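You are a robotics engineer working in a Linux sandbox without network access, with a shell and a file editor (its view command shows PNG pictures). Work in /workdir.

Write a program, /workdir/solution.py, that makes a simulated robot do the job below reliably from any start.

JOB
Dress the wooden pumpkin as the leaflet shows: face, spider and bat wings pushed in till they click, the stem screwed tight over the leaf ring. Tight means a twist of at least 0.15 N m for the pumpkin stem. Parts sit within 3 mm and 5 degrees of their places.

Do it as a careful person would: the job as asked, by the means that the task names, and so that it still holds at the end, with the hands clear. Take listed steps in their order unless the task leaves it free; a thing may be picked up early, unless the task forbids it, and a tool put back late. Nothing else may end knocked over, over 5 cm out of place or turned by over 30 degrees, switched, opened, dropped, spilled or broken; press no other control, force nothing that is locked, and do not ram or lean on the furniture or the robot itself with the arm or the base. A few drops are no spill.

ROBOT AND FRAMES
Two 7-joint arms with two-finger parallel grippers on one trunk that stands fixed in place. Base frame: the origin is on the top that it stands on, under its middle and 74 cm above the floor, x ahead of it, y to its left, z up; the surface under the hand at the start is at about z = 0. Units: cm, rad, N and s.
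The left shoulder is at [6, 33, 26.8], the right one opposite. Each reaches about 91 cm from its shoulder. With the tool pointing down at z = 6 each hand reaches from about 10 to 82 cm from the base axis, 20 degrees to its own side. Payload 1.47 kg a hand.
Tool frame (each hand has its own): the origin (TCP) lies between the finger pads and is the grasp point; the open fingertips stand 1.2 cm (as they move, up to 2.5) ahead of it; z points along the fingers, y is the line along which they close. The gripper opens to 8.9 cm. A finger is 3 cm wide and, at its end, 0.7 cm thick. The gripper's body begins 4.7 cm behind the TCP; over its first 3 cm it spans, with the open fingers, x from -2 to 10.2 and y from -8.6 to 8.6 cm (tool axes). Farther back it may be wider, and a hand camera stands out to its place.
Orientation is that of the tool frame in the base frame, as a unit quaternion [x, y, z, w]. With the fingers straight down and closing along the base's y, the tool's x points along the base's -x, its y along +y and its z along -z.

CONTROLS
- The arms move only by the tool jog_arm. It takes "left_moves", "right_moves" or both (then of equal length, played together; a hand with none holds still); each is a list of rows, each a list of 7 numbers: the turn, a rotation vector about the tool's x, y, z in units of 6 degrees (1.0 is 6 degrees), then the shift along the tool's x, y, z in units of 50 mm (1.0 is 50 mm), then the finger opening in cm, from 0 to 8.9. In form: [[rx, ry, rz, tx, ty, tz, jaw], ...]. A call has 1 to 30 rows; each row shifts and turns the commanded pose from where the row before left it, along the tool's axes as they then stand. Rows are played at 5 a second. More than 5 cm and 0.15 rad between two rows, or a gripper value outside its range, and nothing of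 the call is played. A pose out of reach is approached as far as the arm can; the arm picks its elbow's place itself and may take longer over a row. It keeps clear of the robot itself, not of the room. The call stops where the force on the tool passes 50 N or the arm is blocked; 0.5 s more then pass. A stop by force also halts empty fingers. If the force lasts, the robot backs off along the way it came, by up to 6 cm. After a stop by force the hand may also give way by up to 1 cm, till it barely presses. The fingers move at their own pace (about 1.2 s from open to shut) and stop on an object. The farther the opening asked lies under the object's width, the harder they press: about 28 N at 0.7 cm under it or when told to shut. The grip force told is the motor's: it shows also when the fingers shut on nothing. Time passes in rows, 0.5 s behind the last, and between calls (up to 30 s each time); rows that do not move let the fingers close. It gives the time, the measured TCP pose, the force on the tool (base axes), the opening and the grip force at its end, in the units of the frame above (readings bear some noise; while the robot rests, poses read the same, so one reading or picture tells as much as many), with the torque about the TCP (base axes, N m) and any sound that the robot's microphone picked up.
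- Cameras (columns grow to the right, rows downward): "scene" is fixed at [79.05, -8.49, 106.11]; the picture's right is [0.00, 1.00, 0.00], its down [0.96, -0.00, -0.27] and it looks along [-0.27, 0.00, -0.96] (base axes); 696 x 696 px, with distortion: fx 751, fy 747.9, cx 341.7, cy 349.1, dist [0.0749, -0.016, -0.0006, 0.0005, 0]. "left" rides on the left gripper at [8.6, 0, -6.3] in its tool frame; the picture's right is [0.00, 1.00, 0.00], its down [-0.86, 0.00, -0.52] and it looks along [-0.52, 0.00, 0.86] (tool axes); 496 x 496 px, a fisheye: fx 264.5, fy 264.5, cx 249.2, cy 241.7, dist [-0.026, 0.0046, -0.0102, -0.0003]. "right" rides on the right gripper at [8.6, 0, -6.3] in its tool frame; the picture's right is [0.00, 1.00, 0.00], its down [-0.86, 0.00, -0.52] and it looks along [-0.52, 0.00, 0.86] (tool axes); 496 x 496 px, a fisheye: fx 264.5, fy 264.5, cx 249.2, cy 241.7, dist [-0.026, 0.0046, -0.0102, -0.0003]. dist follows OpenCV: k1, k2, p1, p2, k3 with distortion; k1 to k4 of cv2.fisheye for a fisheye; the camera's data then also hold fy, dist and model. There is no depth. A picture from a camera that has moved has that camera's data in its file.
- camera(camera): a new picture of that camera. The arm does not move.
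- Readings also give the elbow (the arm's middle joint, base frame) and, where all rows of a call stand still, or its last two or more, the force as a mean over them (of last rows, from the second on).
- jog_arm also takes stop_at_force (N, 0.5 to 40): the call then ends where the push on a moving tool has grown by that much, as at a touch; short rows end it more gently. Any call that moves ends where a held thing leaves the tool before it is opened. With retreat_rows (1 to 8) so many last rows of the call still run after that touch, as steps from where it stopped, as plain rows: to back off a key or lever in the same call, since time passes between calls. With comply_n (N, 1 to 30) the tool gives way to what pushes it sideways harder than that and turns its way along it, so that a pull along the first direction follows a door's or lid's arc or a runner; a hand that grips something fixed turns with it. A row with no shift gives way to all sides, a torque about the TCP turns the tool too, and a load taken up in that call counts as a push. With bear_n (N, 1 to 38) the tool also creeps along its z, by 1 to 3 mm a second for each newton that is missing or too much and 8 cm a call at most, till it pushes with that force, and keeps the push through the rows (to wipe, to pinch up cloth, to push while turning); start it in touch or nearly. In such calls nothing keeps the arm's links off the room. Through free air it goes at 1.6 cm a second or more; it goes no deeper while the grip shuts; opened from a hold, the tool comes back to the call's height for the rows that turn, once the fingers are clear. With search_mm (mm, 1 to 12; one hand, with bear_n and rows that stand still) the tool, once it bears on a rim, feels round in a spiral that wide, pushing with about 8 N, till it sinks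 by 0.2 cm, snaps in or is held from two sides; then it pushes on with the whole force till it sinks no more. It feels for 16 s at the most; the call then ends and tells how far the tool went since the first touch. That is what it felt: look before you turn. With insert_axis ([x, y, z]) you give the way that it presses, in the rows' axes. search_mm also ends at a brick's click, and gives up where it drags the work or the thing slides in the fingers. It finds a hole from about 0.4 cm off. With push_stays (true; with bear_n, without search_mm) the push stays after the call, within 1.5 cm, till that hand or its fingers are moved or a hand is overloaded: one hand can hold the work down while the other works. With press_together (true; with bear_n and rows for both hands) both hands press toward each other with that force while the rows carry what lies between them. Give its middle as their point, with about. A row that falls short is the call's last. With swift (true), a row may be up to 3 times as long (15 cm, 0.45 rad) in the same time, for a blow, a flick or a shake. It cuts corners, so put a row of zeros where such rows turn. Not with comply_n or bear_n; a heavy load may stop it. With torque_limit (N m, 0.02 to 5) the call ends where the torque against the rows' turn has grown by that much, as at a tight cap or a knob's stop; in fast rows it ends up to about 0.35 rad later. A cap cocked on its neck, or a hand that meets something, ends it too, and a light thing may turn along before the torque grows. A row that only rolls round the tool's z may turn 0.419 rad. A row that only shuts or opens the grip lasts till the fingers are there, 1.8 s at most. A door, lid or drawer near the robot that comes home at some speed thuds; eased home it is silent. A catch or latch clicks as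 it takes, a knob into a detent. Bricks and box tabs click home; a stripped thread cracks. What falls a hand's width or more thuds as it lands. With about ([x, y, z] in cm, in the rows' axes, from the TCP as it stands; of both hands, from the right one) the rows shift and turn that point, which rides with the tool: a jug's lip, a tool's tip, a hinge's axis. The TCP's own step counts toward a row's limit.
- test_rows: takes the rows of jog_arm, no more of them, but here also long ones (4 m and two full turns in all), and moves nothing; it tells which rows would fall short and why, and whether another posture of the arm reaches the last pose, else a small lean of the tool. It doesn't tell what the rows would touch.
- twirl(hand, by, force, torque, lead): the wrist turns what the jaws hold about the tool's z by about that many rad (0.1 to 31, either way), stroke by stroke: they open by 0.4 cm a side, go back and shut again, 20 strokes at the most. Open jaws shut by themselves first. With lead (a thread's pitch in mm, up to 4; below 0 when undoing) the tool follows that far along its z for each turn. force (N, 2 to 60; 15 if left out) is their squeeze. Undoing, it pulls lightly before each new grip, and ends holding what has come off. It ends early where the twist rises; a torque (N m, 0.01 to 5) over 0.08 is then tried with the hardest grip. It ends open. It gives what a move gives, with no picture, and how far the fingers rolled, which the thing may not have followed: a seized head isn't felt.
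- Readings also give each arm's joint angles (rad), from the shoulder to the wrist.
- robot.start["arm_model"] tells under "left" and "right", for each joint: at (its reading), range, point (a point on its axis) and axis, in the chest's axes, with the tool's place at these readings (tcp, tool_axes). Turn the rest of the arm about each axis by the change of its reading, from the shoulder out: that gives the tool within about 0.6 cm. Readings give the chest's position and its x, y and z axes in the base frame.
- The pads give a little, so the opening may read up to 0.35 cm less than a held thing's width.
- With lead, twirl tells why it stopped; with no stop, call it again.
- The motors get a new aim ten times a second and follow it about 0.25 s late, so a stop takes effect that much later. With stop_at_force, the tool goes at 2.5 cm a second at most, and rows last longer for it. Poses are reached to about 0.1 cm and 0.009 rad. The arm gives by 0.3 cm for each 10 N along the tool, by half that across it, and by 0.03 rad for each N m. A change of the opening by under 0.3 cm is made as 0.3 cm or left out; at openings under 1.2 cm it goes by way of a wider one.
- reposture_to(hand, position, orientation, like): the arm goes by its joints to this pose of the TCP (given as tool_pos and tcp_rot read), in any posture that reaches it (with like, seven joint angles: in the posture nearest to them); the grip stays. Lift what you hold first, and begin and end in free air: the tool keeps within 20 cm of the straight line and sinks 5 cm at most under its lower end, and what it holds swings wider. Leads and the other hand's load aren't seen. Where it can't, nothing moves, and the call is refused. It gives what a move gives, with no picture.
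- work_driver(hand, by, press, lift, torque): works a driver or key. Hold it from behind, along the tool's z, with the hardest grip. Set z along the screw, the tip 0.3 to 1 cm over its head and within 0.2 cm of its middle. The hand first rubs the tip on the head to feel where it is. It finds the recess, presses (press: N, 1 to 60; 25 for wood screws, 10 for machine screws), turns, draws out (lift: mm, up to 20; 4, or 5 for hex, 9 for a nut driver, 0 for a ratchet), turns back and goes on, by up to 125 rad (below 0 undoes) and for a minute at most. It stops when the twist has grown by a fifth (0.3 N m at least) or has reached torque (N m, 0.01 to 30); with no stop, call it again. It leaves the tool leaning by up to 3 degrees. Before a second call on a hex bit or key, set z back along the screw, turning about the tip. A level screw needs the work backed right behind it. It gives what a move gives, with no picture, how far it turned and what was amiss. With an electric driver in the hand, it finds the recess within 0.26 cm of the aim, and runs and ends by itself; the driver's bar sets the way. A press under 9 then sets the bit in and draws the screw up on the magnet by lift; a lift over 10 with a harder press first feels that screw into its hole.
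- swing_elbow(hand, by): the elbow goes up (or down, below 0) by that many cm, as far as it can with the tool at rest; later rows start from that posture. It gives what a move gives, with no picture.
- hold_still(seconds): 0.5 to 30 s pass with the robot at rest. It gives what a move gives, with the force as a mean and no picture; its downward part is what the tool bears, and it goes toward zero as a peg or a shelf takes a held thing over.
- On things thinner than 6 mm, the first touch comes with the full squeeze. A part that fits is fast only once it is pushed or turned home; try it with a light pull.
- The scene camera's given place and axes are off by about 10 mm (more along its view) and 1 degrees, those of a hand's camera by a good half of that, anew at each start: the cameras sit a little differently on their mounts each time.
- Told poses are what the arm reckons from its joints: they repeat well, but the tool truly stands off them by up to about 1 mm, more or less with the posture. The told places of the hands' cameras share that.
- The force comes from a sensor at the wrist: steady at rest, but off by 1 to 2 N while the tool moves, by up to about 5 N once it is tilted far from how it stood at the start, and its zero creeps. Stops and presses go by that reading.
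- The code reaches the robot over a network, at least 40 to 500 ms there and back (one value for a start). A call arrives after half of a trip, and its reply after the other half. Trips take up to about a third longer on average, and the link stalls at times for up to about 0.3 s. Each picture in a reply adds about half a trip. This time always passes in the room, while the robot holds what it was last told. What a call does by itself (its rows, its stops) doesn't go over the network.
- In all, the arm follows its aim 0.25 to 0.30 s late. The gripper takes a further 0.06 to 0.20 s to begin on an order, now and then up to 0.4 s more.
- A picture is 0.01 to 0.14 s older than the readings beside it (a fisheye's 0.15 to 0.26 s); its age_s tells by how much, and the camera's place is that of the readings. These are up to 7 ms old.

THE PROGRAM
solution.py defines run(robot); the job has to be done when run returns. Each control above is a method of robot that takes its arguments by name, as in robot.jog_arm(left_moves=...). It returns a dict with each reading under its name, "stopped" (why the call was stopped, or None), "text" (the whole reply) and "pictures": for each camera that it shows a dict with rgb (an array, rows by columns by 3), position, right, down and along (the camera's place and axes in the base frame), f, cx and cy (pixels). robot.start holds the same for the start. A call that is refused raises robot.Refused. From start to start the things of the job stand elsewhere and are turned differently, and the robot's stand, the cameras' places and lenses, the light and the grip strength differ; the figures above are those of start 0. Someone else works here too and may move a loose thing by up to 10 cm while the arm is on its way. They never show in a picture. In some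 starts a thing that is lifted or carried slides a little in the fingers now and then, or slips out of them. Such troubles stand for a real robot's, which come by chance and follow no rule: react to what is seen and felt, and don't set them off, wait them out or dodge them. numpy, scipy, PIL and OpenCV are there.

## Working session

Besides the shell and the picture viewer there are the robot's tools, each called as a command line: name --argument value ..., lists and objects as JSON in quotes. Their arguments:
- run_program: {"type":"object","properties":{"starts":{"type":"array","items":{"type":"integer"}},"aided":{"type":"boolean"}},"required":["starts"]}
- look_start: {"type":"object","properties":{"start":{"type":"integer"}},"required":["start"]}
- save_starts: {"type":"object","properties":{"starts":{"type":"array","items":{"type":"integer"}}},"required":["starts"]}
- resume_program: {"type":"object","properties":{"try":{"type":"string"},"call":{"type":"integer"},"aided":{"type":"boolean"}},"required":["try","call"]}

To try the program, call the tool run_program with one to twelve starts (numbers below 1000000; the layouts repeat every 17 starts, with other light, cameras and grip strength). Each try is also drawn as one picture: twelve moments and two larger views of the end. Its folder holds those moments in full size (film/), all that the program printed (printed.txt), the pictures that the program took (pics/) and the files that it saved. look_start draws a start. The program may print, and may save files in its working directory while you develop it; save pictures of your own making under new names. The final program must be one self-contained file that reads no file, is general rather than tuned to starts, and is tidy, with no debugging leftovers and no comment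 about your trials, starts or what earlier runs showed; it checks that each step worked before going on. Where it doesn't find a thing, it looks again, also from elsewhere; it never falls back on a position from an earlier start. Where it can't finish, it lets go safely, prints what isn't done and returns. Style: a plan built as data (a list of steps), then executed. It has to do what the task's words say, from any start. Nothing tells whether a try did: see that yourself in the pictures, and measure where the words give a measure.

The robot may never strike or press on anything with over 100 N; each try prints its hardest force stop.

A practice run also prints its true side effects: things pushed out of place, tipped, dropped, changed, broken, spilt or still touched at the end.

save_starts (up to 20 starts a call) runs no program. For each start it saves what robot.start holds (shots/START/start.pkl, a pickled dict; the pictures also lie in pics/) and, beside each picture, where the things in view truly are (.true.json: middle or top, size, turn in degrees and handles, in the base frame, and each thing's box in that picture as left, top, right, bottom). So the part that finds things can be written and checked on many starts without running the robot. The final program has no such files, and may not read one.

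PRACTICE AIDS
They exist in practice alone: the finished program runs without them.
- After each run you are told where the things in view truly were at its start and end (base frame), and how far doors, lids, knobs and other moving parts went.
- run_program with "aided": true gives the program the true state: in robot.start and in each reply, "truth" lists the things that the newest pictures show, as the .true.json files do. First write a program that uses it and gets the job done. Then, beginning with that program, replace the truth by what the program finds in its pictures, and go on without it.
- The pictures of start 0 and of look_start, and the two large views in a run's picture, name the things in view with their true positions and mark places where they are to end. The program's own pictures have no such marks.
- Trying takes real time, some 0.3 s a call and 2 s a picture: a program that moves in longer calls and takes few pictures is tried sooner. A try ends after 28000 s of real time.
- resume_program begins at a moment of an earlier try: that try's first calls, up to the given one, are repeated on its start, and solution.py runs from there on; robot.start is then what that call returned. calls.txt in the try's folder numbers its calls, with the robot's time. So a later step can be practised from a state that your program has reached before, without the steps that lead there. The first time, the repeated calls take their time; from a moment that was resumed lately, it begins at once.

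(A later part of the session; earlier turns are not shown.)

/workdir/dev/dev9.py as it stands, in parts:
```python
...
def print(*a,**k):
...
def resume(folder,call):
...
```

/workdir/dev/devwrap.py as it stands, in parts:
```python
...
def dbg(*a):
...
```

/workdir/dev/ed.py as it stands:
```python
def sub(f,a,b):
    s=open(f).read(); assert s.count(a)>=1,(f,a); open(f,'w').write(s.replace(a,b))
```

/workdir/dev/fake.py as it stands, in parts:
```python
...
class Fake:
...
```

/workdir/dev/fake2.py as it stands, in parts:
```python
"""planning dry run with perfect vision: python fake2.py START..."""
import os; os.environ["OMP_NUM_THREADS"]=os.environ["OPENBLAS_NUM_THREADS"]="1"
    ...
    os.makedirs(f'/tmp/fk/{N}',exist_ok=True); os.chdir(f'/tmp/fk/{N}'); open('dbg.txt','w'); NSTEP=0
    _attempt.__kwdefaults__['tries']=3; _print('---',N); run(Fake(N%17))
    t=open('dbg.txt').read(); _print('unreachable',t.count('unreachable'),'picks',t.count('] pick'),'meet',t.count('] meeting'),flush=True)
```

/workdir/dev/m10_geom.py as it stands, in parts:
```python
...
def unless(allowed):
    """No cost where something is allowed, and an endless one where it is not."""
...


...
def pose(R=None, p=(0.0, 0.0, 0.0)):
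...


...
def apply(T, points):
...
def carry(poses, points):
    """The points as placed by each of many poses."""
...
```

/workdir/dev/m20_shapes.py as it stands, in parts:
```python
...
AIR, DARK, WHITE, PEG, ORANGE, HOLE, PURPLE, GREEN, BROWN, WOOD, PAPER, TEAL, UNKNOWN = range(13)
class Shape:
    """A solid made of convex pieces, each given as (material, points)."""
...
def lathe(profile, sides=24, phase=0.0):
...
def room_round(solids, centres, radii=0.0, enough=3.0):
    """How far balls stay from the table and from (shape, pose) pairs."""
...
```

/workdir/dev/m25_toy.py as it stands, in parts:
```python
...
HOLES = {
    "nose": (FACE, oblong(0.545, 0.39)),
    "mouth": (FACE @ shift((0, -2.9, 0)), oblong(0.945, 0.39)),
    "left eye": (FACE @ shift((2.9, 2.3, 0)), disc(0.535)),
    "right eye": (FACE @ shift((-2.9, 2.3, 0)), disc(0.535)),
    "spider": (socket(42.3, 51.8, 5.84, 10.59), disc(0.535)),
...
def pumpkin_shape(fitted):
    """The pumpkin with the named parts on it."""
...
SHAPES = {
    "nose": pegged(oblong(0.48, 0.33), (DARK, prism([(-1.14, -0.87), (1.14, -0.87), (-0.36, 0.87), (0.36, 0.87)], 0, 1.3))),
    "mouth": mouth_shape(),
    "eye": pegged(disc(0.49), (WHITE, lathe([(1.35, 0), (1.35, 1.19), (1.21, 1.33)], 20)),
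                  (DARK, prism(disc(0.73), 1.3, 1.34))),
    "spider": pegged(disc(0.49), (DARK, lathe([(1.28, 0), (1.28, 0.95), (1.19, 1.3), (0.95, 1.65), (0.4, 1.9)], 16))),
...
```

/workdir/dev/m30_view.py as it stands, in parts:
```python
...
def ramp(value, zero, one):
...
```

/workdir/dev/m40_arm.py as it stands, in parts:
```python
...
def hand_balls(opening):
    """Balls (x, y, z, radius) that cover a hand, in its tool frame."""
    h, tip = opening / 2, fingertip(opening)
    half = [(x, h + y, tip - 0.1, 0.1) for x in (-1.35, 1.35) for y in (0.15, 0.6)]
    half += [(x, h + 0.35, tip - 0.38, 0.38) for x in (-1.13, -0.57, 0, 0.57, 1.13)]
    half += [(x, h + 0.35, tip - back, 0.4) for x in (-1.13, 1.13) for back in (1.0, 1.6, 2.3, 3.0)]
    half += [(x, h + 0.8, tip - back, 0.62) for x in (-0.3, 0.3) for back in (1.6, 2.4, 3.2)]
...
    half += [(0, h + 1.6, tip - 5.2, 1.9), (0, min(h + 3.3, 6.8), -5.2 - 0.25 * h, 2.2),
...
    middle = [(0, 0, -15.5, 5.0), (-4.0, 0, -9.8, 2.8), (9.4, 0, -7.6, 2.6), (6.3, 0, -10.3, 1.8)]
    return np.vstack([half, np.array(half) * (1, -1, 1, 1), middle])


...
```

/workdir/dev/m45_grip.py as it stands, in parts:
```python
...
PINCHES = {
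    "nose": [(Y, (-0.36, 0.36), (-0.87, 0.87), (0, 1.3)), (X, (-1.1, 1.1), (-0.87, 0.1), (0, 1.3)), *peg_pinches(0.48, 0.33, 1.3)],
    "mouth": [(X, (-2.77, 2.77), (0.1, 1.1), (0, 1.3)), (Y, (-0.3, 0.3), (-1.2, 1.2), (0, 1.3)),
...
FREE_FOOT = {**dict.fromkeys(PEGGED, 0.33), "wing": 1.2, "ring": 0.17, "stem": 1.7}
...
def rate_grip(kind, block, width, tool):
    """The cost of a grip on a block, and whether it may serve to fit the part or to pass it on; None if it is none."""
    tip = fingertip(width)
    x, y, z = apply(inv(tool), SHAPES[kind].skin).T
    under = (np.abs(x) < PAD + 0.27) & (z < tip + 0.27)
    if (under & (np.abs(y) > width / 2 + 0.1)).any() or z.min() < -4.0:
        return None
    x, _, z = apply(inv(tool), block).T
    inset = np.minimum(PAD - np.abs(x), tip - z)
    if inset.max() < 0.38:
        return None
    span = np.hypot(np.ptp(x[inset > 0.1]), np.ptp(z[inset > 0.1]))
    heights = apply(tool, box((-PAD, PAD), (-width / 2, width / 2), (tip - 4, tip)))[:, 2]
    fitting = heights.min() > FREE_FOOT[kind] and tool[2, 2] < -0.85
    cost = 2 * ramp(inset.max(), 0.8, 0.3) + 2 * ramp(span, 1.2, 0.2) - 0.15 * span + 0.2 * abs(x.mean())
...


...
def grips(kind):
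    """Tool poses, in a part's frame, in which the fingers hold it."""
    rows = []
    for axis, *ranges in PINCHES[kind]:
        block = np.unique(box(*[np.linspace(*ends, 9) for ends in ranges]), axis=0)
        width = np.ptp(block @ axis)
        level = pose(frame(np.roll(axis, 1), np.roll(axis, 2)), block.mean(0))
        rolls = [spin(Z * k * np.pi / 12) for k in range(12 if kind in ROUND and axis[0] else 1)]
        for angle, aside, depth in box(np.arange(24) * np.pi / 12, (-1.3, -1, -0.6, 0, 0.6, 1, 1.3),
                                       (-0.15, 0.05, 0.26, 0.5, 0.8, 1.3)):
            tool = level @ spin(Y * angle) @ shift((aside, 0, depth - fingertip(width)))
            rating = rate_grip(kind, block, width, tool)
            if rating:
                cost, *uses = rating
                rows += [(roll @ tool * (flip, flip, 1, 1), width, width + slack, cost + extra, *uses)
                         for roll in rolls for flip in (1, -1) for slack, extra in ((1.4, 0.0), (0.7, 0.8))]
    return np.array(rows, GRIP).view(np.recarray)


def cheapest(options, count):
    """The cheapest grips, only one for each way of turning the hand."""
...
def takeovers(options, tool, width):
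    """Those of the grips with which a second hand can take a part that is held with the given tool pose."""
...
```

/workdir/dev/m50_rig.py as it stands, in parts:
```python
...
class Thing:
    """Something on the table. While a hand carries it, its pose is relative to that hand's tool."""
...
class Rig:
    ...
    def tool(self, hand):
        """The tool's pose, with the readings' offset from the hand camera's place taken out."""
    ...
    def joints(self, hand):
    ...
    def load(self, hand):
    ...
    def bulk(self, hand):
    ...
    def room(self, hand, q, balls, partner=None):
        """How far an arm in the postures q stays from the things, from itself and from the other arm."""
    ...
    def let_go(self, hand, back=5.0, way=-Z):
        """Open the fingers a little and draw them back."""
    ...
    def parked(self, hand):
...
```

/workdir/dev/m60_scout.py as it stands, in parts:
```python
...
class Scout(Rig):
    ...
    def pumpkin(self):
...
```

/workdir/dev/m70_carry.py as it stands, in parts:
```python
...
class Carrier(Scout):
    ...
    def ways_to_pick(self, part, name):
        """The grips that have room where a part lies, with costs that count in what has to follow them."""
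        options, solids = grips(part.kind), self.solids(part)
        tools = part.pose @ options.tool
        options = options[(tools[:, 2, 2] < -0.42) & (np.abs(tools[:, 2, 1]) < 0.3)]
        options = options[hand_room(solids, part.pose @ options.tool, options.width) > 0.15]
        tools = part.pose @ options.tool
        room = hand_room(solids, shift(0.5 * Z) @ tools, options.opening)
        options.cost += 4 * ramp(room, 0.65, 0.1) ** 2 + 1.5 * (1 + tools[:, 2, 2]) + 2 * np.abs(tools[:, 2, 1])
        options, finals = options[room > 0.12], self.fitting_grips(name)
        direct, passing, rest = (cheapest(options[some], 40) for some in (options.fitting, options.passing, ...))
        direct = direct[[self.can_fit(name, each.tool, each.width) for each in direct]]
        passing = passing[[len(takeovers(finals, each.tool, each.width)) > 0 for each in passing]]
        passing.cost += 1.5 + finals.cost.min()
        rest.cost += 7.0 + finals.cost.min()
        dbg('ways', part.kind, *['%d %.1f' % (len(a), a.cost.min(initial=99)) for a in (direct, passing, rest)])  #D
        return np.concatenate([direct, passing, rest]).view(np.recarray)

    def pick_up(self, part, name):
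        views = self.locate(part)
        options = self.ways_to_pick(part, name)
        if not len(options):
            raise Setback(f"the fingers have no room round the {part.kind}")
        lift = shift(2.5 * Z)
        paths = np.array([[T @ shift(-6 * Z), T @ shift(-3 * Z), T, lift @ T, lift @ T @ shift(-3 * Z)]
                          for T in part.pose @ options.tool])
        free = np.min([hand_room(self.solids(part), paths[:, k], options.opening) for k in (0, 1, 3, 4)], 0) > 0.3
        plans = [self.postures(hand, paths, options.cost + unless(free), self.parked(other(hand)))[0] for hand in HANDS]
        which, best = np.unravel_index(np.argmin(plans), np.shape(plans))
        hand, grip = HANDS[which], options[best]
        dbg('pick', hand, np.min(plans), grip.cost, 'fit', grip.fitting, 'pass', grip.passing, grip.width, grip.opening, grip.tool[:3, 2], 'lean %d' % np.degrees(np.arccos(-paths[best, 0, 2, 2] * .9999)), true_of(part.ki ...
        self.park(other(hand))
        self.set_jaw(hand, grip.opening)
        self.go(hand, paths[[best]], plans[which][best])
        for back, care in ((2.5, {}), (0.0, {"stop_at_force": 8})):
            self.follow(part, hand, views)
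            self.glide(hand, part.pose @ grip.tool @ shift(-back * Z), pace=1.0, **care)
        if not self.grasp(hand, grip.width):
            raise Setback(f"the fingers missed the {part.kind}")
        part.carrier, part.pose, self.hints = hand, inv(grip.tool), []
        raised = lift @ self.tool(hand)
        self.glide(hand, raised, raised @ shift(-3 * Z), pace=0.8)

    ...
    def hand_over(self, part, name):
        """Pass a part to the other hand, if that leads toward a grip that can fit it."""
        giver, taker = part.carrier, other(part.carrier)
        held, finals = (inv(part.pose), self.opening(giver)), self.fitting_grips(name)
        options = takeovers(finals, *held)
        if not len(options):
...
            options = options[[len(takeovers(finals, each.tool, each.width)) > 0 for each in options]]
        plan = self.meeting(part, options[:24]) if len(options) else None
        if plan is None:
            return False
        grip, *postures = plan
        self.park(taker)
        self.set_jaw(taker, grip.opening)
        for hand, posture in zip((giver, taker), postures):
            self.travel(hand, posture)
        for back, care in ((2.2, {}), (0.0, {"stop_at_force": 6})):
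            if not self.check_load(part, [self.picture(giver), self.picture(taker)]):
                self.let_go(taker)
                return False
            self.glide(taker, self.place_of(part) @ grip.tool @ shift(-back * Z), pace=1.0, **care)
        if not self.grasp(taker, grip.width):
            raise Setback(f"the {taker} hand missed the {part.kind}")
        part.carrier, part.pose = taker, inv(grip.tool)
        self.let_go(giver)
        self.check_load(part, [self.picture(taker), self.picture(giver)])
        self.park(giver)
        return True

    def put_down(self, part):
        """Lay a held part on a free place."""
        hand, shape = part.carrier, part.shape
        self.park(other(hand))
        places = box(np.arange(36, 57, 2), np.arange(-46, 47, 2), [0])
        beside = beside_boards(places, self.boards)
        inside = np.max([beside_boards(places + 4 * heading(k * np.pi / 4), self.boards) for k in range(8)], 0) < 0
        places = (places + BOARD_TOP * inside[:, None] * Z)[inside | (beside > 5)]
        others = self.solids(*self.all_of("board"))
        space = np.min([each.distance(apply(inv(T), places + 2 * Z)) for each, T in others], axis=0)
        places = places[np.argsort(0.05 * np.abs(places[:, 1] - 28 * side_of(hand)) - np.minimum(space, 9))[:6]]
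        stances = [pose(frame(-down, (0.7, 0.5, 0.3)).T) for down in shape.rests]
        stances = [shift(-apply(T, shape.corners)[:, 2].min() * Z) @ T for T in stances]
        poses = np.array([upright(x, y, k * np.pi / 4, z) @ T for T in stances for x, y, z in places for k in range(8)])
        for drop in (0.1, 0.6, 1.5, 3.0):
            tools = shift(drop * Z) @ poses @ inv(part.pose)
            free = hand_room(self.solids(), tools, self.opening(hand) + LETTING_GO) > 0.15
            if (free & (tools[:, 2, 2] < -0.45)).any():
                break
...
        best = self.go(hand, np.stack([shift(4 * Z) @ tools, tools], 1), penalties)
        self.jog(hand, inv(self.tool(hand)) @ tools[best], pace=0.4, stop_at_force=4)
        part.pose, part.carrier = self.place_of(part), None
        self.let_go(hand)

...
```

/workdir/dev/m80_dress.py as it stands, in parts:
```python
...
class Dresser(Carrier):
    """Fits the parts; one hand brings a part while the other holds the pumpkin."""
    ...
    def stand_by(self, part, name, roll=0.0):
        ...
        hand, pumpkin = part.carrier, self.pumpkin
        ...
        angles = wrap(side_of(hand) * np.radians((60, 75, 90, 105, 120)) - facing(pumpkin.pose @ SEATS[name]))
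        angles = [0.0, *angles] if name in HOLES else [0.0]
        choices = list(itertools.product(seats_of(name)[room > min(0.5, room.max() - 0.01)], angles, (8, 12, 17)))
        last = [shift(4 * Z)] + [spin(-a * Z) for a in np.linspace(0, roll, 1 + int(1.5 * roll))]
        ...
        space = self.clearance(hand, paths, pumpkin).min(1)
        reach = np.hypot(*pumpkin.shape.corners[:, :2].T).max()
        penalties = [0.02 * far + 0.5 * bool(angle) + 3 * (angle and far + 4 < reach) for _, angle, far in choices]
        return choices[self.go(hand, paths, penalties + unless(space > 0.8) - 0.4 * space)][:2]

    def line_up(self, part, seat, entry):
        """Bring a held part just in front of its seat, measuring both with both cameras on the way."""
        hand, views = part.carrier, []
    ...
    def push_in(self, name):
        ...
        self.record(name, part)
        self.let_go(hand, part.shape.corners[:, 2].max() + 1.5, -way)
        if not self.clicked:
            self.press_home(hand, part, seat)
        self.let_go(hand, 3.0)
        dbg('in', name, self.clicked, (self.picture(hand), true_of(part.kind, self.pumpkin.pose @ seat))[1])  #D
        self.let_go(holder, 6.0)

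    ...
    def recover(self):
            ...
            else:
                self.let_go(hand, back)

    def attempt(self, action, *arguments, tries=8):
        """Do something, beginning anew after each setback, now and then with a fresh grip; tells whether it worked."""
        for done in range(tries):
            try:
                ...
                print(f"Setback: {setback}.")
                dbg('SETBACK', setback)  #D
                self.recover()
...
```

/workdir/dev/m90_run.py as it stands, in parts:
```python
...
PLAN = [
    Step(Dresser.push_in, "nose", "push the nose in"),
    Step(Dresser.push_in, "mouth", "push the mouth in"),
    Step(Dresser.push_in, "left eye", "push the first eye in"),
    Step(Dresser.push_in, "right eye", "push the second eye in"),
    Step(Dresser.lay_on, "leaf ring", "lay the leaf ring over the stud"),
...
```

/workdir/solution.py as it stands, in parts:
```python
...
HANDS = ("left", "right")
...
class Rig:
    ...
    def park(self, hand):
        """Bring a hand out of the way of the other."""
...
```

View /workdir/v/a.png

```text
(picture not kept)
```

```bash
cd /workdir/dev; python - <<'E'
from ed import sub
sub('m40_arm.py','''    half += [(0, h + 1.6, tip - 5.2, 1.9), (0, min(h + 3.3, 6.8), -5.2 - 0.25 * h, 2.2),
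             (0, 3.0, -6.8, 3.0), (0, 0.8, -6.8, 3.0), (0, 1.7, -11.0, 4.1)]
''','''    half += [(x, y, -5.6, 1.2) for x in (-1.15, 1.15) for y in (0.8, 2.3, 3.7)]
    half += [(0, h + 1.6, tip - 5.2, 1.9), (0, min(h + 3.3, 6.8), -5.2 - 0.25 * h, 2.2),
             (0, 3.0, -7.8, 2.8), (0, 0.8, -7.8, 2.8), (0, 1.7, -11.5, 4.0)]
''')
f='m45_grip.py'
sub(f,'''    "nose": [(Y, (-0.36, 0.36), (-0.87, 0.87), (0, 1.3)), *peg''','''    "nose": [(Y, (-0.36, 0.36), (-0.87, 0.87), (0, 1.3)), (X, (-1.1, 1.1), (-0.87, 0.1), (0, 1.3)), *peg''')
sub(f,'''    return cost + fitting * 2.5 * np.hypot(*tool[:2, 2]), fitting, heights.max() < FREE_FOOT[kind] - 0.4
''','''    passing = heights.max() < FREE_FOOT[kind] - 0.4
    hindrance = 2.5 * np.hypot(*tool[:2, 2]) if fitting else 1.5 * ramp(heights.min(), -0.1, -0.6) * (not passing)
    return cost + hindrance, fitting, passing
''')
sub(f,'(0.05, 0.2, 0.26, 0.5, 0.8, 1.3)','(-0.15, 0.05, 0.26, 0.5, 0.8, 1.3)')
f='m70_carry.py'
sub(f,'(tools[:, 2, 2] < -0.55)','(tools[:, 2, 2] < -0.42)')
sub(f,'''            options = takeovers(cheapest(grips(part.kind)[grips(part.kind).passing], 60), *held)
''','''            options = grips(part.kind)
            options = cheapest(takeovers(options[options.passing & (options.cost < 1.8)], *held), 40)
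''')
sub(f,'''        penalties = unless(free) + tools[:, 2, 2] + carry(poses, shape.head[None])[:, 0, 2] - poses[:, 2, 3].min()
''','''        heights = np.repeat([apply(T, shape.head)[2] + 1.5 * max(T[2, 2], 0) for T in stances], len(poses) // len(stances))
        penalties = unless(free) + tools[:, 2, 2] + heights
''')
sub('fake2.py',"_print('---',N);","_attempt.__kwdefaults__['tries']=3; _print('---',N);")
E
(timeout 570 python fake2.py 17 18 21 22 23 24 32 > o1.txt 2>&1 &) ; timeout 570 python fake2.py 25 28 29 30 31 33 > o2.txt 2>&1; sleep 30; cat o1.txt o2.txt | grep -v "Not done" | uniq -c
```

```text
      1 --- 17
      1 real 68 s, in calls 2 s, pictures 165
      1 unreachable 0 picks 9 meet 5
      1 --- 18
      1 real 63 s, in calls 1 s, pictures 163
      1 unreachable 0 picks 9 meet 5
      1 --- 21
      1 real 59 s, in calls 1 s, pictures 149
      1 unreachable 0 picks 9 meet 3
      1 --- 22
      1 real 62 s, in calls 2 s, pictures 154
      1 unreachable 0 picks 10 meet 3
      1 --- 23
      1 real 63 s, in calls 2 s, pictures 156
      1 unreachable 0 picks 9 meet 4
      1 --- 25
      3 Setback: the left arm cannot get there.
      1 real 16 s, in calls 0 s, pictures 34
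      1 unreachable 0 picks 4 meet 2
      1 --- 28
      1 real 71 s, in calls 2 s, pictures 170
      1 unreachable 0 picks 10 meet 5
      1 --- 29
      2 Setback: the left arm cannot get there.
      1 real 70 s, in calls 2 s, pictures 169
      1 unreachable 0 picks 10 meet 5
      1 --- 30
      1 real 65 s, in calls 2 s, pictures 165
      1 unreachable 0 picks 9 meet 5
      1 --- 31
      1 Setback: the right arm cannot get there.
      2 Setback: the left arm finds no free way.
      1 real 59 s, in calls 2 s, pictures 143
      1 unreachable 8 picks 9 meet 2
      1 --- 33
      1 real 69 s, in calls 2 s, pictures 161
      1 unreachable 0 picks 10 meet 4
```

```bash
cd /workdir/dev; python - <<'E'
from ed import sub
sub('m80_dress.py',"dbg('SETBACK', setback)","dbg('SETBACK', setback, *[f.name for f in traceback.extract_tb(setback.__traceback__)])")
E
(timeout 570 python fake2.py 25 29 > o1.txt 2>&1 &) ; timeout 570 python fake2.py 31 > o2.txt 2>&1; sleep 35; for s in 25 29 31 24 32; do echo "-- $s"; grep "===\|ways\|pick\|meeting\|SETB\|FAKE" /tmp/fk/$s/dbg.txt | uniq | cut -c1-150 | grep -B3 -A1 "SETB\|FAKE" | head -14; done
```

```text
-- 25
[74] ===== 1 push_in mouth t 83 real 11
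[81] ways mouth 0 99.0 0 99.0 2 7.6
[81] pick left inf 7.58 fit False pass False 5.54 6.94 [ 0.   -0.71 -0.71] lean 16 
[82] SETBACK the left arm cannot get there attempt push_in fetch pick_up go
[91] ways mouth 0 99.0 0 99.0 2 7.6
[91] pick left inf 7.58 fit False pass False 5.54 6.94 [ 0.   -0.71 -0.71] lean 16 
[92] SETBACK the left arm cannot get there attempt push_in fetch pick_up go
[101] ways mouth 0 99.0 0 99.0 2 7.6
[101] pick left inf 7.58 fit False pass False 5.54 6.94 [ 0.   -0.71 -0.71] lean 16 
[102] SETBACK the left arm cannot get there attempt push_in fetch pick_up go
[105] ===== 2 park left t 124 real 15
-- 29
[330] ways spider 0 99.0 20 6.0 29 11.5
[330] pick left 6.19 6.02 fit False pass True 0.98 1.68 [-1.  0.  0.] lean 14 
[341] meeting 3.47 [ 47. -14.  15.] [ 0.    0.92 -0.39] [ 0.71 -0.28 -0.65]
[361] SETBACK the left arm cannot get there attempt push_in hold_pumpkin go
[366] SETBACK the left arm cannot get there attempt push_in hold_pumpkin go
[378] ways spider 12 2.3 0 99.0 40 9.8
-- 31
[334] ===== 8 push_in left wing t 409 real 50
[340] ways wing 4 -0.5 0 99.0 17 6.1
[340] pick left 0.46 -0.46 fit True pass False 1.20 2.60 [ 0. -0. -1.] lean 0 
[352] SETBACK the right arm cannot get there attempt push_in hold_pumpkin go
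[380] ===== 9 push_in right wing t 467 real 56
[380] SETBACK the left arm finds no free way attempt push_in fetch pick_up locate locate park travel route
[381] FAKE unreachable
[383] SETBACK the left arm finds no free way attempt push_in fetch pick_up locate locate park travel route
[384] FAKE unreachable
[394] ways wing 4 -0.5 0 99.0 14 6.1
-- 24
-- 32
```

```bash
cd /workdir/dev; python - <<'E'
from ed import sub
f='m80_dress.py'
sub(f,'''        reach = np.hypot(*pumpkin.shape.corners[:, :2].T).max()
        penalties = [0.02 * far + 0.5 * bool(angle) + 3 * (angle and far + 4 < reach) for _, angle, far in choices]
''','''        reach = np.hypot(*pumpkin.shape.corners[:, :2].T).max()
        swept = Shape([(UNKNOWN, lathe([(reach, 6), (reach, 14)])), (UNKNOWN, lathe([(12, 19), (12, 27)]))])
        apart = room_round([(swept, pumpkin.pose)], carry(paths[:, 0], self.bulk(hand)[:, :3]), self.bulk(hand)[:, 3])
        penalties = [0.02 * far + 0.5 * bool(angle) + 2 * (name in HOLES and near < 0.5)
                     for (_, angle, far), near in zip(choices, apart.min(1))]
''')
sub(f,'''        self.let_go(hand, part.shape.corners[:, 2].max() + 1.5, -way)
''','''        self.let_go(hand, part.shape.corners[:, 2].max() - FREE_FOOT[part.kind] + 1.5, -way)
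''')
sub(f,'''        self.let_go(hand, 3.0)
        dbg('in\'''','''        self.let_go(hand, 2.0)
        dbg('in\'''')
sub(f,'angles, (8, 12, 17)','angles, (9, 13, 17)')
sub('m70_carry.py','for k in (0, 1, 3, 4)], 0) > 0.3','for k in (0, 1, 3, 4)], 0) > 0.1')
E
cat > a34.py <<'E'
from fake2 import *
import fake2
N=fake2.N=31
log=pickle.load(open('/tmp/fk/31/log.pkl','rb')); S=pickle.load(open('/tmp/fk/31/states.pkl','rb'))[380]
r=Fake(N%17); d=Dresser(r); d.reading=[l for l in log[:381] if 'left_tool_pos' in l[2]][-1][2]; d.fitted=S['fitted']
d.things=[Thing(k,pumpkin_shape(d.fitted) if k=='pumpkin' else SHAPES[k],T) for k,T,c in S['things']]
for h in HANDS: print(str(d.joints(h)),d.tool(h)[:3,2:].T,d.room(h,d.joints(h),d.bulk(h)),d.room(h,d.parked(h),d.bulk(h)))
print(str(d.arms['left'].low),d.arms['left'].high,d.pumpkin.pose[:3,3])
E
python a34.py
```

```text
[ 1.07  1.07  0.3   0.92 -1.03  2.06  2.38] [[  0.42   0.81  -0.42]
 [ 42.29 -10.09  14.97]] [-0.02] [3.]
[ 0.75  0.57 -0.03  1.29  0.02  1.28 -1.76] [[ 0.   -0.   -1.  ]
 [52.63  9.08 21.76]] [0.1] [3.]
[-3.05 -2.02 -3.05  0.45 -3.05 -1.66 -3.05] [3.05 2.06 3.05 3.16 3.05 3.11 3.05] [52.63  9.08  0.  ]
```

```bash
cd /workdir/dev; python - <<'E'
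from ed import sub
f='m80_dress.py'
sub(f,'''        angles = [0.0, *angles] if name in HOLES else [0.0]
''','''        angles = np.where(np.abs(angles) < 0.15, 0.0, angles) if name in HOLES else [0.0]
''')
sub(f,'''                self.let_go(hand, back)
''','''                self.let_go(hand, back)
                with contextlib.suppress(Setback):
                    self.park(hand)
''')
E
(timeout 570 python fake2.py 25 29 24 > o1.txt 2>&1 &) ; timeout 570 python fake2.py 31 32 26 > o2.txt 2>&1; sleep 15; cat o1.txt o2.txt | grep -v "Not done" | uniq -c; for s in 25 29 31 24 32; do echo "-- $s"; grep "===\|ways\|pick\|meeting\|SETB\|FAKE" /tmp/fk/$s/dbg.txt | uniq | cut -c1-150 | grep -B3 -A1 "SETB\|FAKE" | head -8; done
cat > b.sh <<'E'
#!/bin/bash
cd /workdir/dev; for f in m[0-9]*.py devwrap.py dev9.py "$@"; do cat $f; echo; echo; done > ../solution.py
E
./b.sh
```

```text
      1 --- 25
      1 real 73 s, in calls 2 s, pictures 177
      1 unreachable 0 picks 10 meet 6
      1 --- 29
      1 real 65 s, in calls 2 s, pictures 165
      1 unreachable 0 picks 9 meet 5
      1 --- 24
      1 real 66 s, in calls 2 s, pictures 161
      1 unreachable 0 picks 10 meet 4
      1 --- 31
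      1 real 60 s, in calls 1 s, pictures 142
      1 unreachable 0 picks 9 meet 2
      1 --- 32
      1 real 63 s, in calls 2 s, pictures 156
      1 unreachable 0 picks 9 meet 4
      1 --- 26
      1 real 70 s, in calls 2 s, pictures 170
      1 unreachable 0 picks 9 meet 6
-- 25
-- 29
-- 31
-- 24
-- 32
```

```bash
cd /workdir/dev; cat > e20.py <<'E'
del PLAN[3:]
_attempt.__kwdefaults__['tries']=2
E
./b.sh e20.py
```

```text
(no output)
```

run_program --starts '[19,29,18]' --aided true

```text
start 19: the program ran to its end; ended at 334 s after 192 calls; force stops 0; side effects: none; picture: runs/020_start19/film.png
truly, at the start (base frame, cm): wooden pumpkin middle [57.4, 7.3, 7.1], turned 110.0 degrees; pumpkin leaf ring middle [53.0, 28.5, 2.7], turned 90.0 degrees; pumpkin nose middle [58.0, -21.5, 2.1], turned 90.0 degrees; pumpkin mouth middle [60.5, 28.5, 2.1], turned 90.0 degrees; pumpkin eye middle [60.0, -12.5, 2.1], turned 90.0 degrees; pumpkin eye middle [32.0, 30.4, 1.5], turned 26.0 degrees; pumpkin stem middle [44.5, 28.5, 4.0], turned 90.0 degrees; toy spider middle [67.7, -10.4, 1.3], turned 103.0 degrees; bat wing middle [44.6, -21.5, 4.9], turned 90.0 degrees; bat wing middle [43.1, 38.5, 4.9], turned 90.0 degrees; left pumpkin parts board middle [52.0, -17.0, 1.1], turned 90.0 degrees; pumpkin leaflet middle [23.3, 0.7, 13.3], turned 83.0 degrees; right pumpkin parts board middle [52.0, 33.0, 1.1], turned 90.0 degrees
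truly, at the end (base frame, cm): wooden pumpkin middle [57.3, 7.3, 7.1], turned -6.0 degrees; pumpkin leaf ring middle [53.0, 28.5, 2.7], turned 90.0 degrees; pumpkin nose middle [56.7, 1.9, 7.5], turned -6.0 degrees; pumpkin mouth middle [56.6, 0.3, 5.0], turned -6.0 degrees; pumpkin eye middle [60.0, -12.5, 2.1], turned 90.0 degrees; pumpkin eye middle [59.7, 2.8, 9.4], turned -143.0 degrees; pumpkin stem middle [44.5, 28.5, 4.0], turned 90.0 degrees; toy spider middle [67.7, -10.4, 1.3], turned 103.0 degrees; bat wing middle [44.6, -21.5, 4.9], turned 90.0 degrees; bat wing middle [43.1, 38.5, 4.9], turned 90.0 degrees; right pumpkin parts board middle [52.0, 33.0, 1.1], turned 90.0 degrees; left pumpkin parts board middle [52.0, -17.0, 1.1], turned 90.0 degrees; small laundry bin middle [34.5, 58.5, 3.8], turned 90.0 degrees
real 676 s, in calls 585 s, pictures 57

start 29: the program ran to its end; ended at 122 s after 47 calls; force stops 0; side effects: none; picture: runs/020_start29/film.png
truly, at the start (base frame, cm): wooden pumpkin middle [49.0, 3.0, 7.1], turned 90.0 degrees; pumpkin leaf ring middle [53.0, 23.5, 2.7], turned 90.0 degrees; pumpkin nose middle [62.3, -33.7, 0.9], turned 17.0 degrees; pumpkin mouth middle [43.9, 40.1, 1.2], turned 20.0 degrees; pumpkin eye middle [59.9, -10.5, 1.5], turned 36.0 degrees; pumpkin eye middle [65.4, 38.9, 1.5], turned -135.0 degrees; pumpkin stem middle [44.5, 23.5, 4.0], turned 90.0 degrees; toy spider middle [37.2, -13.8, 1.3], turned 72.0 degrees; bat wing middle [44.6, -26.5, 4.9], turned 90.0 degrees; bat wing middle [43.1, 33.5, 4.9], turned 90.0 degrees; pumpkin leaflet middle [21.2, -6.1, 13.3], turned 88.0 degrees; left pumpkin parts board middle [52.0, -22.0, 1.1], turned 90.0 degrees; right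 pumpkin parts board middle [52.0, 28.0, 1.1], turned 90.0 degrees
truly, at the end (base frame, cm): wooden pumpkin middle [49.0, 3.0, 7.1], turned 90.0 degrees; pumpkin leaf ring middle [53.0, 23.5, 2.7], turned 90.0 degrees; pumpkin nose middle [57.9, -38.2, 0.9], turned 21.0 degrees; pumpkin mouth middle [43.9, 40.1, 1.2], turned 20.0 degrees; pumpkin eye middle [59.9, -10.5, 1.5], turned 36.0 degrees; pumpkin eye middle [65.4, 38.9, 1.5], turned -135.0 degrees; pumpkin stem middle [44.5, 23.5, 4.0], turned 90.0 degrees; toy spider middle [37.2, -13.8, 1.3], turned 72.0 degrees; bat wing middle [44.6, -26.5, 4.9], turned 90.0 degrees; bat wing middle [43.1, 33.5, 4.9], turned 90.0 degrees; right pumpkin parts board middle [52.0, 28.0, 1.1], turned 90.0 degrees; orange t-shirt middle [33.3, 54.2, 3.3], its own corners (two of the hem, then the upper outer ends) [[38.8, 57.3, 0.6], [37.7, 50.7, 0.6], [35.2, 45.8, 0.8], [30.5, 56.6, 0.5]], the middle of its top edge [33.3, 48.0, 3.1], 21% lying open; left pumpkin parts board middle [52.0, -22.0, 1.1], turned 90.0 degrees; small laundry bin middle [34.5, 53.5, 3.8], turned 90.0 degrees; pumpkin leaflet middle [21.2, -6.1, 13.3], turned 88.0 degrees
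Setback: the nose has moved.
Setback: the nose is not where it was.
Not done: push the nose in.
Not done: push the mouth in.
Not done: push the first eye in.
real 188 s, in calls 121 s, pictures 16

start 18: the program ran to its end; ended at 576 s after 295 calls; force stops 0; side effects: none; picture: runs/020_start18/film.png
truly, at the start (base frame, cm): wooden pumpkin middle [48.6, -0.7, 7.1], turned 98.0 degrees; pumpkin leaf ring middle [53.0, 23.5, 2.7], turned 90.0 degrees; pumpkin nose middle [67.2, -23.6, 0.9], turned -122.0 degrees; pumpkin mouth middle [65.8, 38.9, 1.2], turned -176.0 degrees; pumpkin eye middle [60.6, -33.5, 1.1], turned 22.0 degrees; pumpkin eye middle [47.2, 16.3, 1.1], turned -134.0 degrees; pumpkin stem middle [44.5, 23.5, 4.0], turned 90.0 degrees; toy spider middle [42.7, -34.0, 1.3], turned 52.0 degrees; bat wing middle [44.6, -26.5, 4.9], turned 90.0 degrees; bat wing middle [43.1, 33.5, 4.9], turned 90.0 degrees; pumpkin leaflet middle [24.4, -3.5, 13.3], turned 90.0 degrees; left pumpkin parts board middle [52.0, -22.0, 1.1], turned 90.0 degrees; right pumpkin parts board middle [52.0, 28.0, 1.1], turned 90.0 degrees
truly, at the end (base frame, cm): wooden pumpkin middle [51.3, 5.4, 7.1], turned -3.0 degrees; pumpkin leaf ring middle [53.0, 23.5, 2.7], turned 90.0 degrees; pumpkin nose middle [51.0, -0.1, 7.5], turned -3.0 degrees; pumpkin mouth middle [50.9, -1.7, 5.0], turned -3.0 degrees; pumpkin eye middle [54.0, 0.9, 9.4], turned 10.0 degrees; pumpkin eye middle [47.2, 16.3, 1.1], turned -134.0 degrees; pumpkin stem middle [44.5, 23.5, 4.0], turned 90.0 degrees; toy spider middle [42.7, -34.0, 1.3], turned 52.0 degrees; bat wing middle [44.6, -26.5, 4.9], turned 90.0 degrees; bat wing middle [43.1, 33.5, 4.9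], turned 90.0 degrees; right pumpkin parts board middle [52.0, 28.0, 1.1], turned 90.0 degrees; orange t-shirt middle [33.3, 54.2, 3.3], its own corners (two of the hem, then the upper outer ends) [[38.8, 57.3, 0.6], [37.7, 50.7, 0.6], [35.2, 45.8, 0.8], [30.5, 56.6, 0.5]], the middle of its top edge [33.3, 48.0, 3.1], 21% lying open; small laundry bin middle [34.5, 53.5, 3.8], turned 90.0 degrees; left pumpkin parts board middle [52.0, -22.0, 1.1], turned 90.0 degrees; pumpkin leaflet middle [24.4, -3.5, 13.3], turned 90.0 degrees
Setback: the pumpkin is not where it was.
real 1118 s, in calls 954 s, pictures 90
```

```bash
cd /workdir; cut -c1-190 runs/020_start19/dbg.txt | grep -v "press " | sed 's/  */ /g'; echo; cut -c1-190 runs/020_start29/dbg.txt | sed 's/  */ /g'
```

```text
[0] ===== 0 push_in nose t 0 real 0
[11] mount left [-0.08 0.02 0.66 0.45 0.21 0.24] 0.84
[20] mount right [-0.53 0.01 -1.44 -0.52 0.03 0.12] 0.91
[20] survey leaflet [23.07 0.82 0.04] bin [34.74 58.5 0.11] pumpkin [57.48 7.43 0.02] board [52.02 33.03 0. ] board [ 51.89 -17.09 0. ] nose [ 57.85 -21.51 2.19] mouth [60.51 28
[23] identify nose
[25] identify nose nose 2.45/0.93 0 nose 1.15/0.64 0 nose 0.90/0.59 0 nose 0.12/0.40 90 nose 0.03/0.36 89
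[25] ways nose 14 -0.1 0 99.0 27 6.7
[25] pick right 0.48 0.32 fit True pass False 1.74 3.14 [ 0. 0. -1.] lean 0 ERR [-0.12 0.02 0.01] tilt 0/0 yaw 90/90
[28] follow 0.88 109.92 [-0.04 -0.02 0. 0.02 0.02 -0.02]
[30] follow 0.87 131.06 [-0. 0. -0. 0. 0.01 -0.37]
[32] grasp right 1.74 1.80
[34] load nose 0.94 115.64 1 [ 0.04 -0.01 0.08 0.19 1.14 0.02] ERR [-0.1 0.03 0.05] tilt 1/0 yaw 90/90
[39] pumpkin 0.42 480.19 7 [-0.01 -0.02 -0.05 -0.01 0.05 -0.28] [ 57.51 7.43 -0.03 0.08 0.06 109.06] TRUE [57.4, 7.3, 7.1] 110.0 0
[41] grasp left 1.00 0.96
[47] load nose 0.85 207.35 1 [ 0.06 -0.03 -0.05 0.38 0.11 0.23] ERR [ 0.02 -0.05 -0.01] tilt 58/58 yaw 15/16
[47] pumpkin 0.56 468.19 7 [-0.22 -0.08 0.03 -0.04 -0.04 -3.76] [57.31 7.29 -0. -0.03 0.04 11.37] TRUE [57.4, 7.4, 7.1] 11.0 0
[50] load nose 0.77 222.80 1 [ 0.03 0.01 -0.03 -0.22 -0.29 0. ] ERR [-0.02 -0.03 0.01] tilt 58/58 yaw 11/12
[50] pumpkin 0.55 967.77 7 [ 0.01 -0.01 -0.01 0.03 -0. 0.02] [57.32 7.28 -0.01 0.01 0.04 11.39] TRUE [57.4, 7.4, 7.1] 11.0 0
[53] load nose 0.79 226.95 1 [ 0.02 0.01 -0.02 -0.02 -0.51 -0.01] ERR [-0. -0.12 -0.01] tilt 58/58 yaw 12/12
[53] pumpkin 0.56 1462.89 7 [-0.01 0. 0. 0.01 -0.03 0.01] [57.32 7.28 -0.01 0.02 0.01 11.39] TRUE [57.4, 7.4, 7.1] 11.0 0
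[55] <jog_arm> stopped in row 15 (right hand): the force on the tool changed by as much as was asked
[55] slide 0.23 [ 0.7 0.4 -0.7]
[63] <jog_arm> heard: snap
[68] in nose True ERR [-0.11 -0.05 0.02] tilt 58/58 yaw 11/11
[70] ===== 1 push_in mouth t 143 real 289
[75] identify mouth
[77] identify mouth mouth 5.11/0.82 0 mouth 0.78/0.54 179 mouth 0.00/0.19 90 mouth 0.00/0.27 90 mouth 0.00/0.23 63
[77] ways mouth 4 -0.2 0 99.0 26 6.6
[77] pick left 0.82 -0.15 fit True pass False 5.54 6.94 [ 0. -0. -1.] lean 0 ERR [0.1 0.03 0.07] tilt 0/0 yaw 90/90
[81] follow 0.94 347.09 [-0.01 0.02 -0. 0.47 -0.07 -0.33]
[83] follow 0.87 415.52 [ 0.04 -0.04 0. 0.28 0. -0.17]
[85] grasp left 5.54 5.60
[87] load mouth 0.90 455.08 1 [-0.03 -0.01 -0.03 -0.02 0.19 0.17] ERR [ 0.11 -0.02 0.12] tilt 0/0 yaw 90/90
[93] pumpkin 0.70 397.19 1 [-0.01 0.05 -0.01 -0.12 0.16 -0.74] [57.29 7.33 -0.01 -0.12 0.17 10.65] TRUE [57.4, 7.4, 7.1] 11.0 0
[95] grasp right 1.00 0.96
[101] load mouth 0.85 608.96 1 [-0.11 0.01 0.1 0.13 -0.05 -0.1 ] ERR [ 0.08 0.16 -0.17] tilt 58/58 yaw 165/165
[101] pumpkin 0.80 491.64 1 [-0.36 -0.25 -0. -0.2 0.3 -4.95] [ 57.71 7.47 -0.02 -0.28 -0. 159.22] TRUE [57.6, 7.3, 7.1] 159.0 0
[104] load mouth 0.86 619.70 1 [-0.05 -0.01 0.04 -0.05 0.01 0.08] ERR [ 0.14 0.13 -0.19] tilt 58/58 yaw 159/159
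[104] pumpkin 0.74 1056.64 1 [-0.05 -0.01 -0.01 0.02 0.18 0.08] [ 57.76 7.46 -0.03 -0.52 0.08 159.3 ] TRUE [57.6, 7.3, 7.1] 159.0 0
[107] load mouth 0.84 568.72 1 [-0.01 0.01 0.01 0.02 0.06 -0.07] ERR [ 0.06 0.09 -0.26] tilt 58/58 yaw 159/159
[107] pumpkin 0.73 1633.00 1 [-0.01 -0.01 -0.01 0.04 0.09 0.02] [ 57.78 7.46 -0.04 -0.62 0.15 159.33] TRUE [57.6, 7.3, 7.1] 159.0 0
[109] <jog_arm> stopped in row 9 (left hand): the force on the tool changed by as much as was asked
[109] slide 1.30 [-0.1 1.2 -0.4]
[110] <jog_arm> the left tool went since the first touch: [-0.38, -0.97, -0.66] | stopped in row 10 (left hand): it sank and bears again, or is held from two sides; the commanded pose is 
[110] searched [ 0.03 -0.15 0.07 0.13 -0.34 0.24] [0.16 4.09 2.27]
[118] <jog_arm> heard: snap
[123] in mouth True ERR [0.1 0.1 0.03] tilt 58/58 yaw 159/159
[125] <jog_arm> stopped in row 4 (right hand): the held thing left the tool; the commanded pose is now the measured one
[126] ===== 2 push_in left eye t 230 real 478
[131] identify eye
[133] identify eye eye 3.34/0.86 179 eye 0.00/0.36 90 eye 0.00/0.16 62 eye 0.00/0.31 90 spider 0.00/0.08 0
[133] ways eye 0 99.0 40 2.2 40 7.7
[133] pick left 3.13 2.23 fit False pass True 0.98 2.38 [-0. 0. 1.] lean 0 ERR [ 0.05 0.04 -0.02] tilt 180/180 yaw 24/26
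[136] follow 0.89 189.50 [-0.01 -0.03 0. 0.02 0.03 -3.34]
[138] follow 0.91 233.86 [-0.03 0.02 -0. 0.1 0.33 -0.15]
[140] grasp left 0.98 0.99
[142] load eye 0.70 94.37 1 [ 0. -0.02 0. 0.05 -0.8 0.02] ERR [ 0.04 0.03 -0.07] tilt 179/180 yaw 26/26
[142] meeting 2.24 [47. 0. 21.] [0. 1. 0.] [-0.01 -1. -0. ]
[148] load eye 0.72 279.14 1 [ 0.07 0.01 -0.03 -0.14 0.43 -0.01] ERR [0.08 0.05 0.01] tilt 90/90 yaw 179/180
[151] load eye 0.73 313.63 1 [-0. -0. -0.01 -0. -0.08 -0.04] ERR [0.08 0.06 0.02] tilt 90/90 yaw 180/180
[153] grasp right 2.66 2.64
[157] load eye 0.78 363.59 1 [-0.16 -0.01 -0.22 -0.09 0.02 0.03] ERR [-0.02 -0.15 -0.05] tilt 90/90 yaw 180/180
[159] load eye 0.84 212.63 1 [-0.03 -0.01 0.02 0.29 -0.21 0.01] ERR [-0.05 -0.13 -0.06] tilt 90/90 yaw 180/180
[164] pumpkin 0.71 481.79 1 [ 0.17 0.08 -0.05 -0.17 -0.47 -0. ] [ 57.59 7.45 -0.09 -0.01 -0.2 159.32] TRUE [57.6, 7.3, 7.1] 159.0 0
[166] grasp left 1.00 0.96
[172] load eye 0.57 323.19 1 [ 0.04 0. -0.04 -0.07 -0.53 -0.01] ERR [-0.06 -0.17 0.01] tilt 57/58 yaw -137/-137
[172] pumpkin 0.71 690.31 1 [-0.34 -0.3 0.07 -0.42 -0. -4.94] [57.25 7.14 -0.02 -0.28 -0.03 -4.72] TRUE [57.3, 7.4, 7.1] -5.0 0
[175] load eye 0.66 354.76 1 [ 0.02 0.01 -0.01 0.22 0.68 -0.04] ERR [-0.1 -0.06 0.13] tilt 58/58 yaw -142/-142
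[175] pumpkin 0.70 1228.29 3 [-0.01 0.01 -0.01 -0.11 0.02 -0. ] [57.24 7.16 -0.02 -0.4 -0.01 -4.72] TRUE [57.3, 7.4, 7.1] -5.0 0
[178] load eye 0.69 358.57 1 [-0.01 -0. -0. -0.32 -0.58 0.07] ERR [-0.11 -0.09 0.06] tilt 57/58 yaw -142/-142
[178] pumpkin 0.69 1841.91 7 [-0. -0. -0.01 -0.04 0.03 -0.01] [57.24 7.16 -0.03 -0.43 0.02 -4.73] TRUE [57.3, 7.4, 7.1] -5.0 0
[180] slide 0.19 [-2.1 -2.2 2.7]
[183] <jog_arm> heard: snap
[188] in left eye True ERR [-0.01 -0.11 0.08] tilt 58/58 yaw -142/-142
[190] ===== 3 park left t 329 real 672
[191] ===== 4 park right t 331 real 674

[0] ===== 0 push_in nose t 0 real 0
[11] mount left [ 0.01 0.15 -0.41 -0.64 -0.71 -0.39] 0.88
[20] mount right [ 0.25 0.33 0.19 -0.04 -0.16 0.66] 0.86
[20] survey leaflet [20.84 -5.98 0.04] bin [34.72 53.56 0.13] pumpkin [49.04 3.13 -0.07] board [51.95 28.09 0. ] board [ 51.97 -22.02 0. ] nose [ 62.37 -33.84 0.9 ] mouth [43.96 40
[23] identify nose
[25] identify nose nose 1.92/0.84 89 nose 1.10/0.65 89 nose 0.67/0.55 89 nose 0.59/0.51 90 nose 0.21/0.42 67
[25] ways nose 0 99.0 0 99.0 12 7.2
[25] pick right 7.38 7.25 fit False pass False 2.20 3.60 [ 0. -1. 0.] lean 0 ERR [-0.05 -0.02 0.02] tilt 90/90 yaw 17/17
[28] follow 0.92 153.89 [ 0.07 -0. -0.01 0.12 0.73 0.02]
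[30] follow 0.08 183.06 [-0.1 -0.02 0.16 -0.06 6.06 -0.02]
[30] SETBACK the nose has moved attempt push_in fetch pick_up follow
[37] identify nose
[39] identify nose nose 0.00/0.34 89 nose 0.00/0.25 90 nose 0.00/0.42 89 nose 0.00/0.21 89 nose 0.00/0.00 90
[41] identify nose mouth 0.00/0.02 40 mouth 0.00/0.02 40 mouth 0.00/0.02 41 mouth 0.00/0.00 62 mouth 0.00/0.00 62
[43] identify nose nose 0.00/0.26 90 nose 0.00/0.29 90 nose 0.00/0.33 89 nose 0.00/0.51 89 nose 0.00/0.00 90
[43] SETBACK the nose is not where it was attempt push_in fetch pick_up locate lose
[47] ===== 1 park left t 122 real 188
[47] ===== 2 park right t 122 real 188
```

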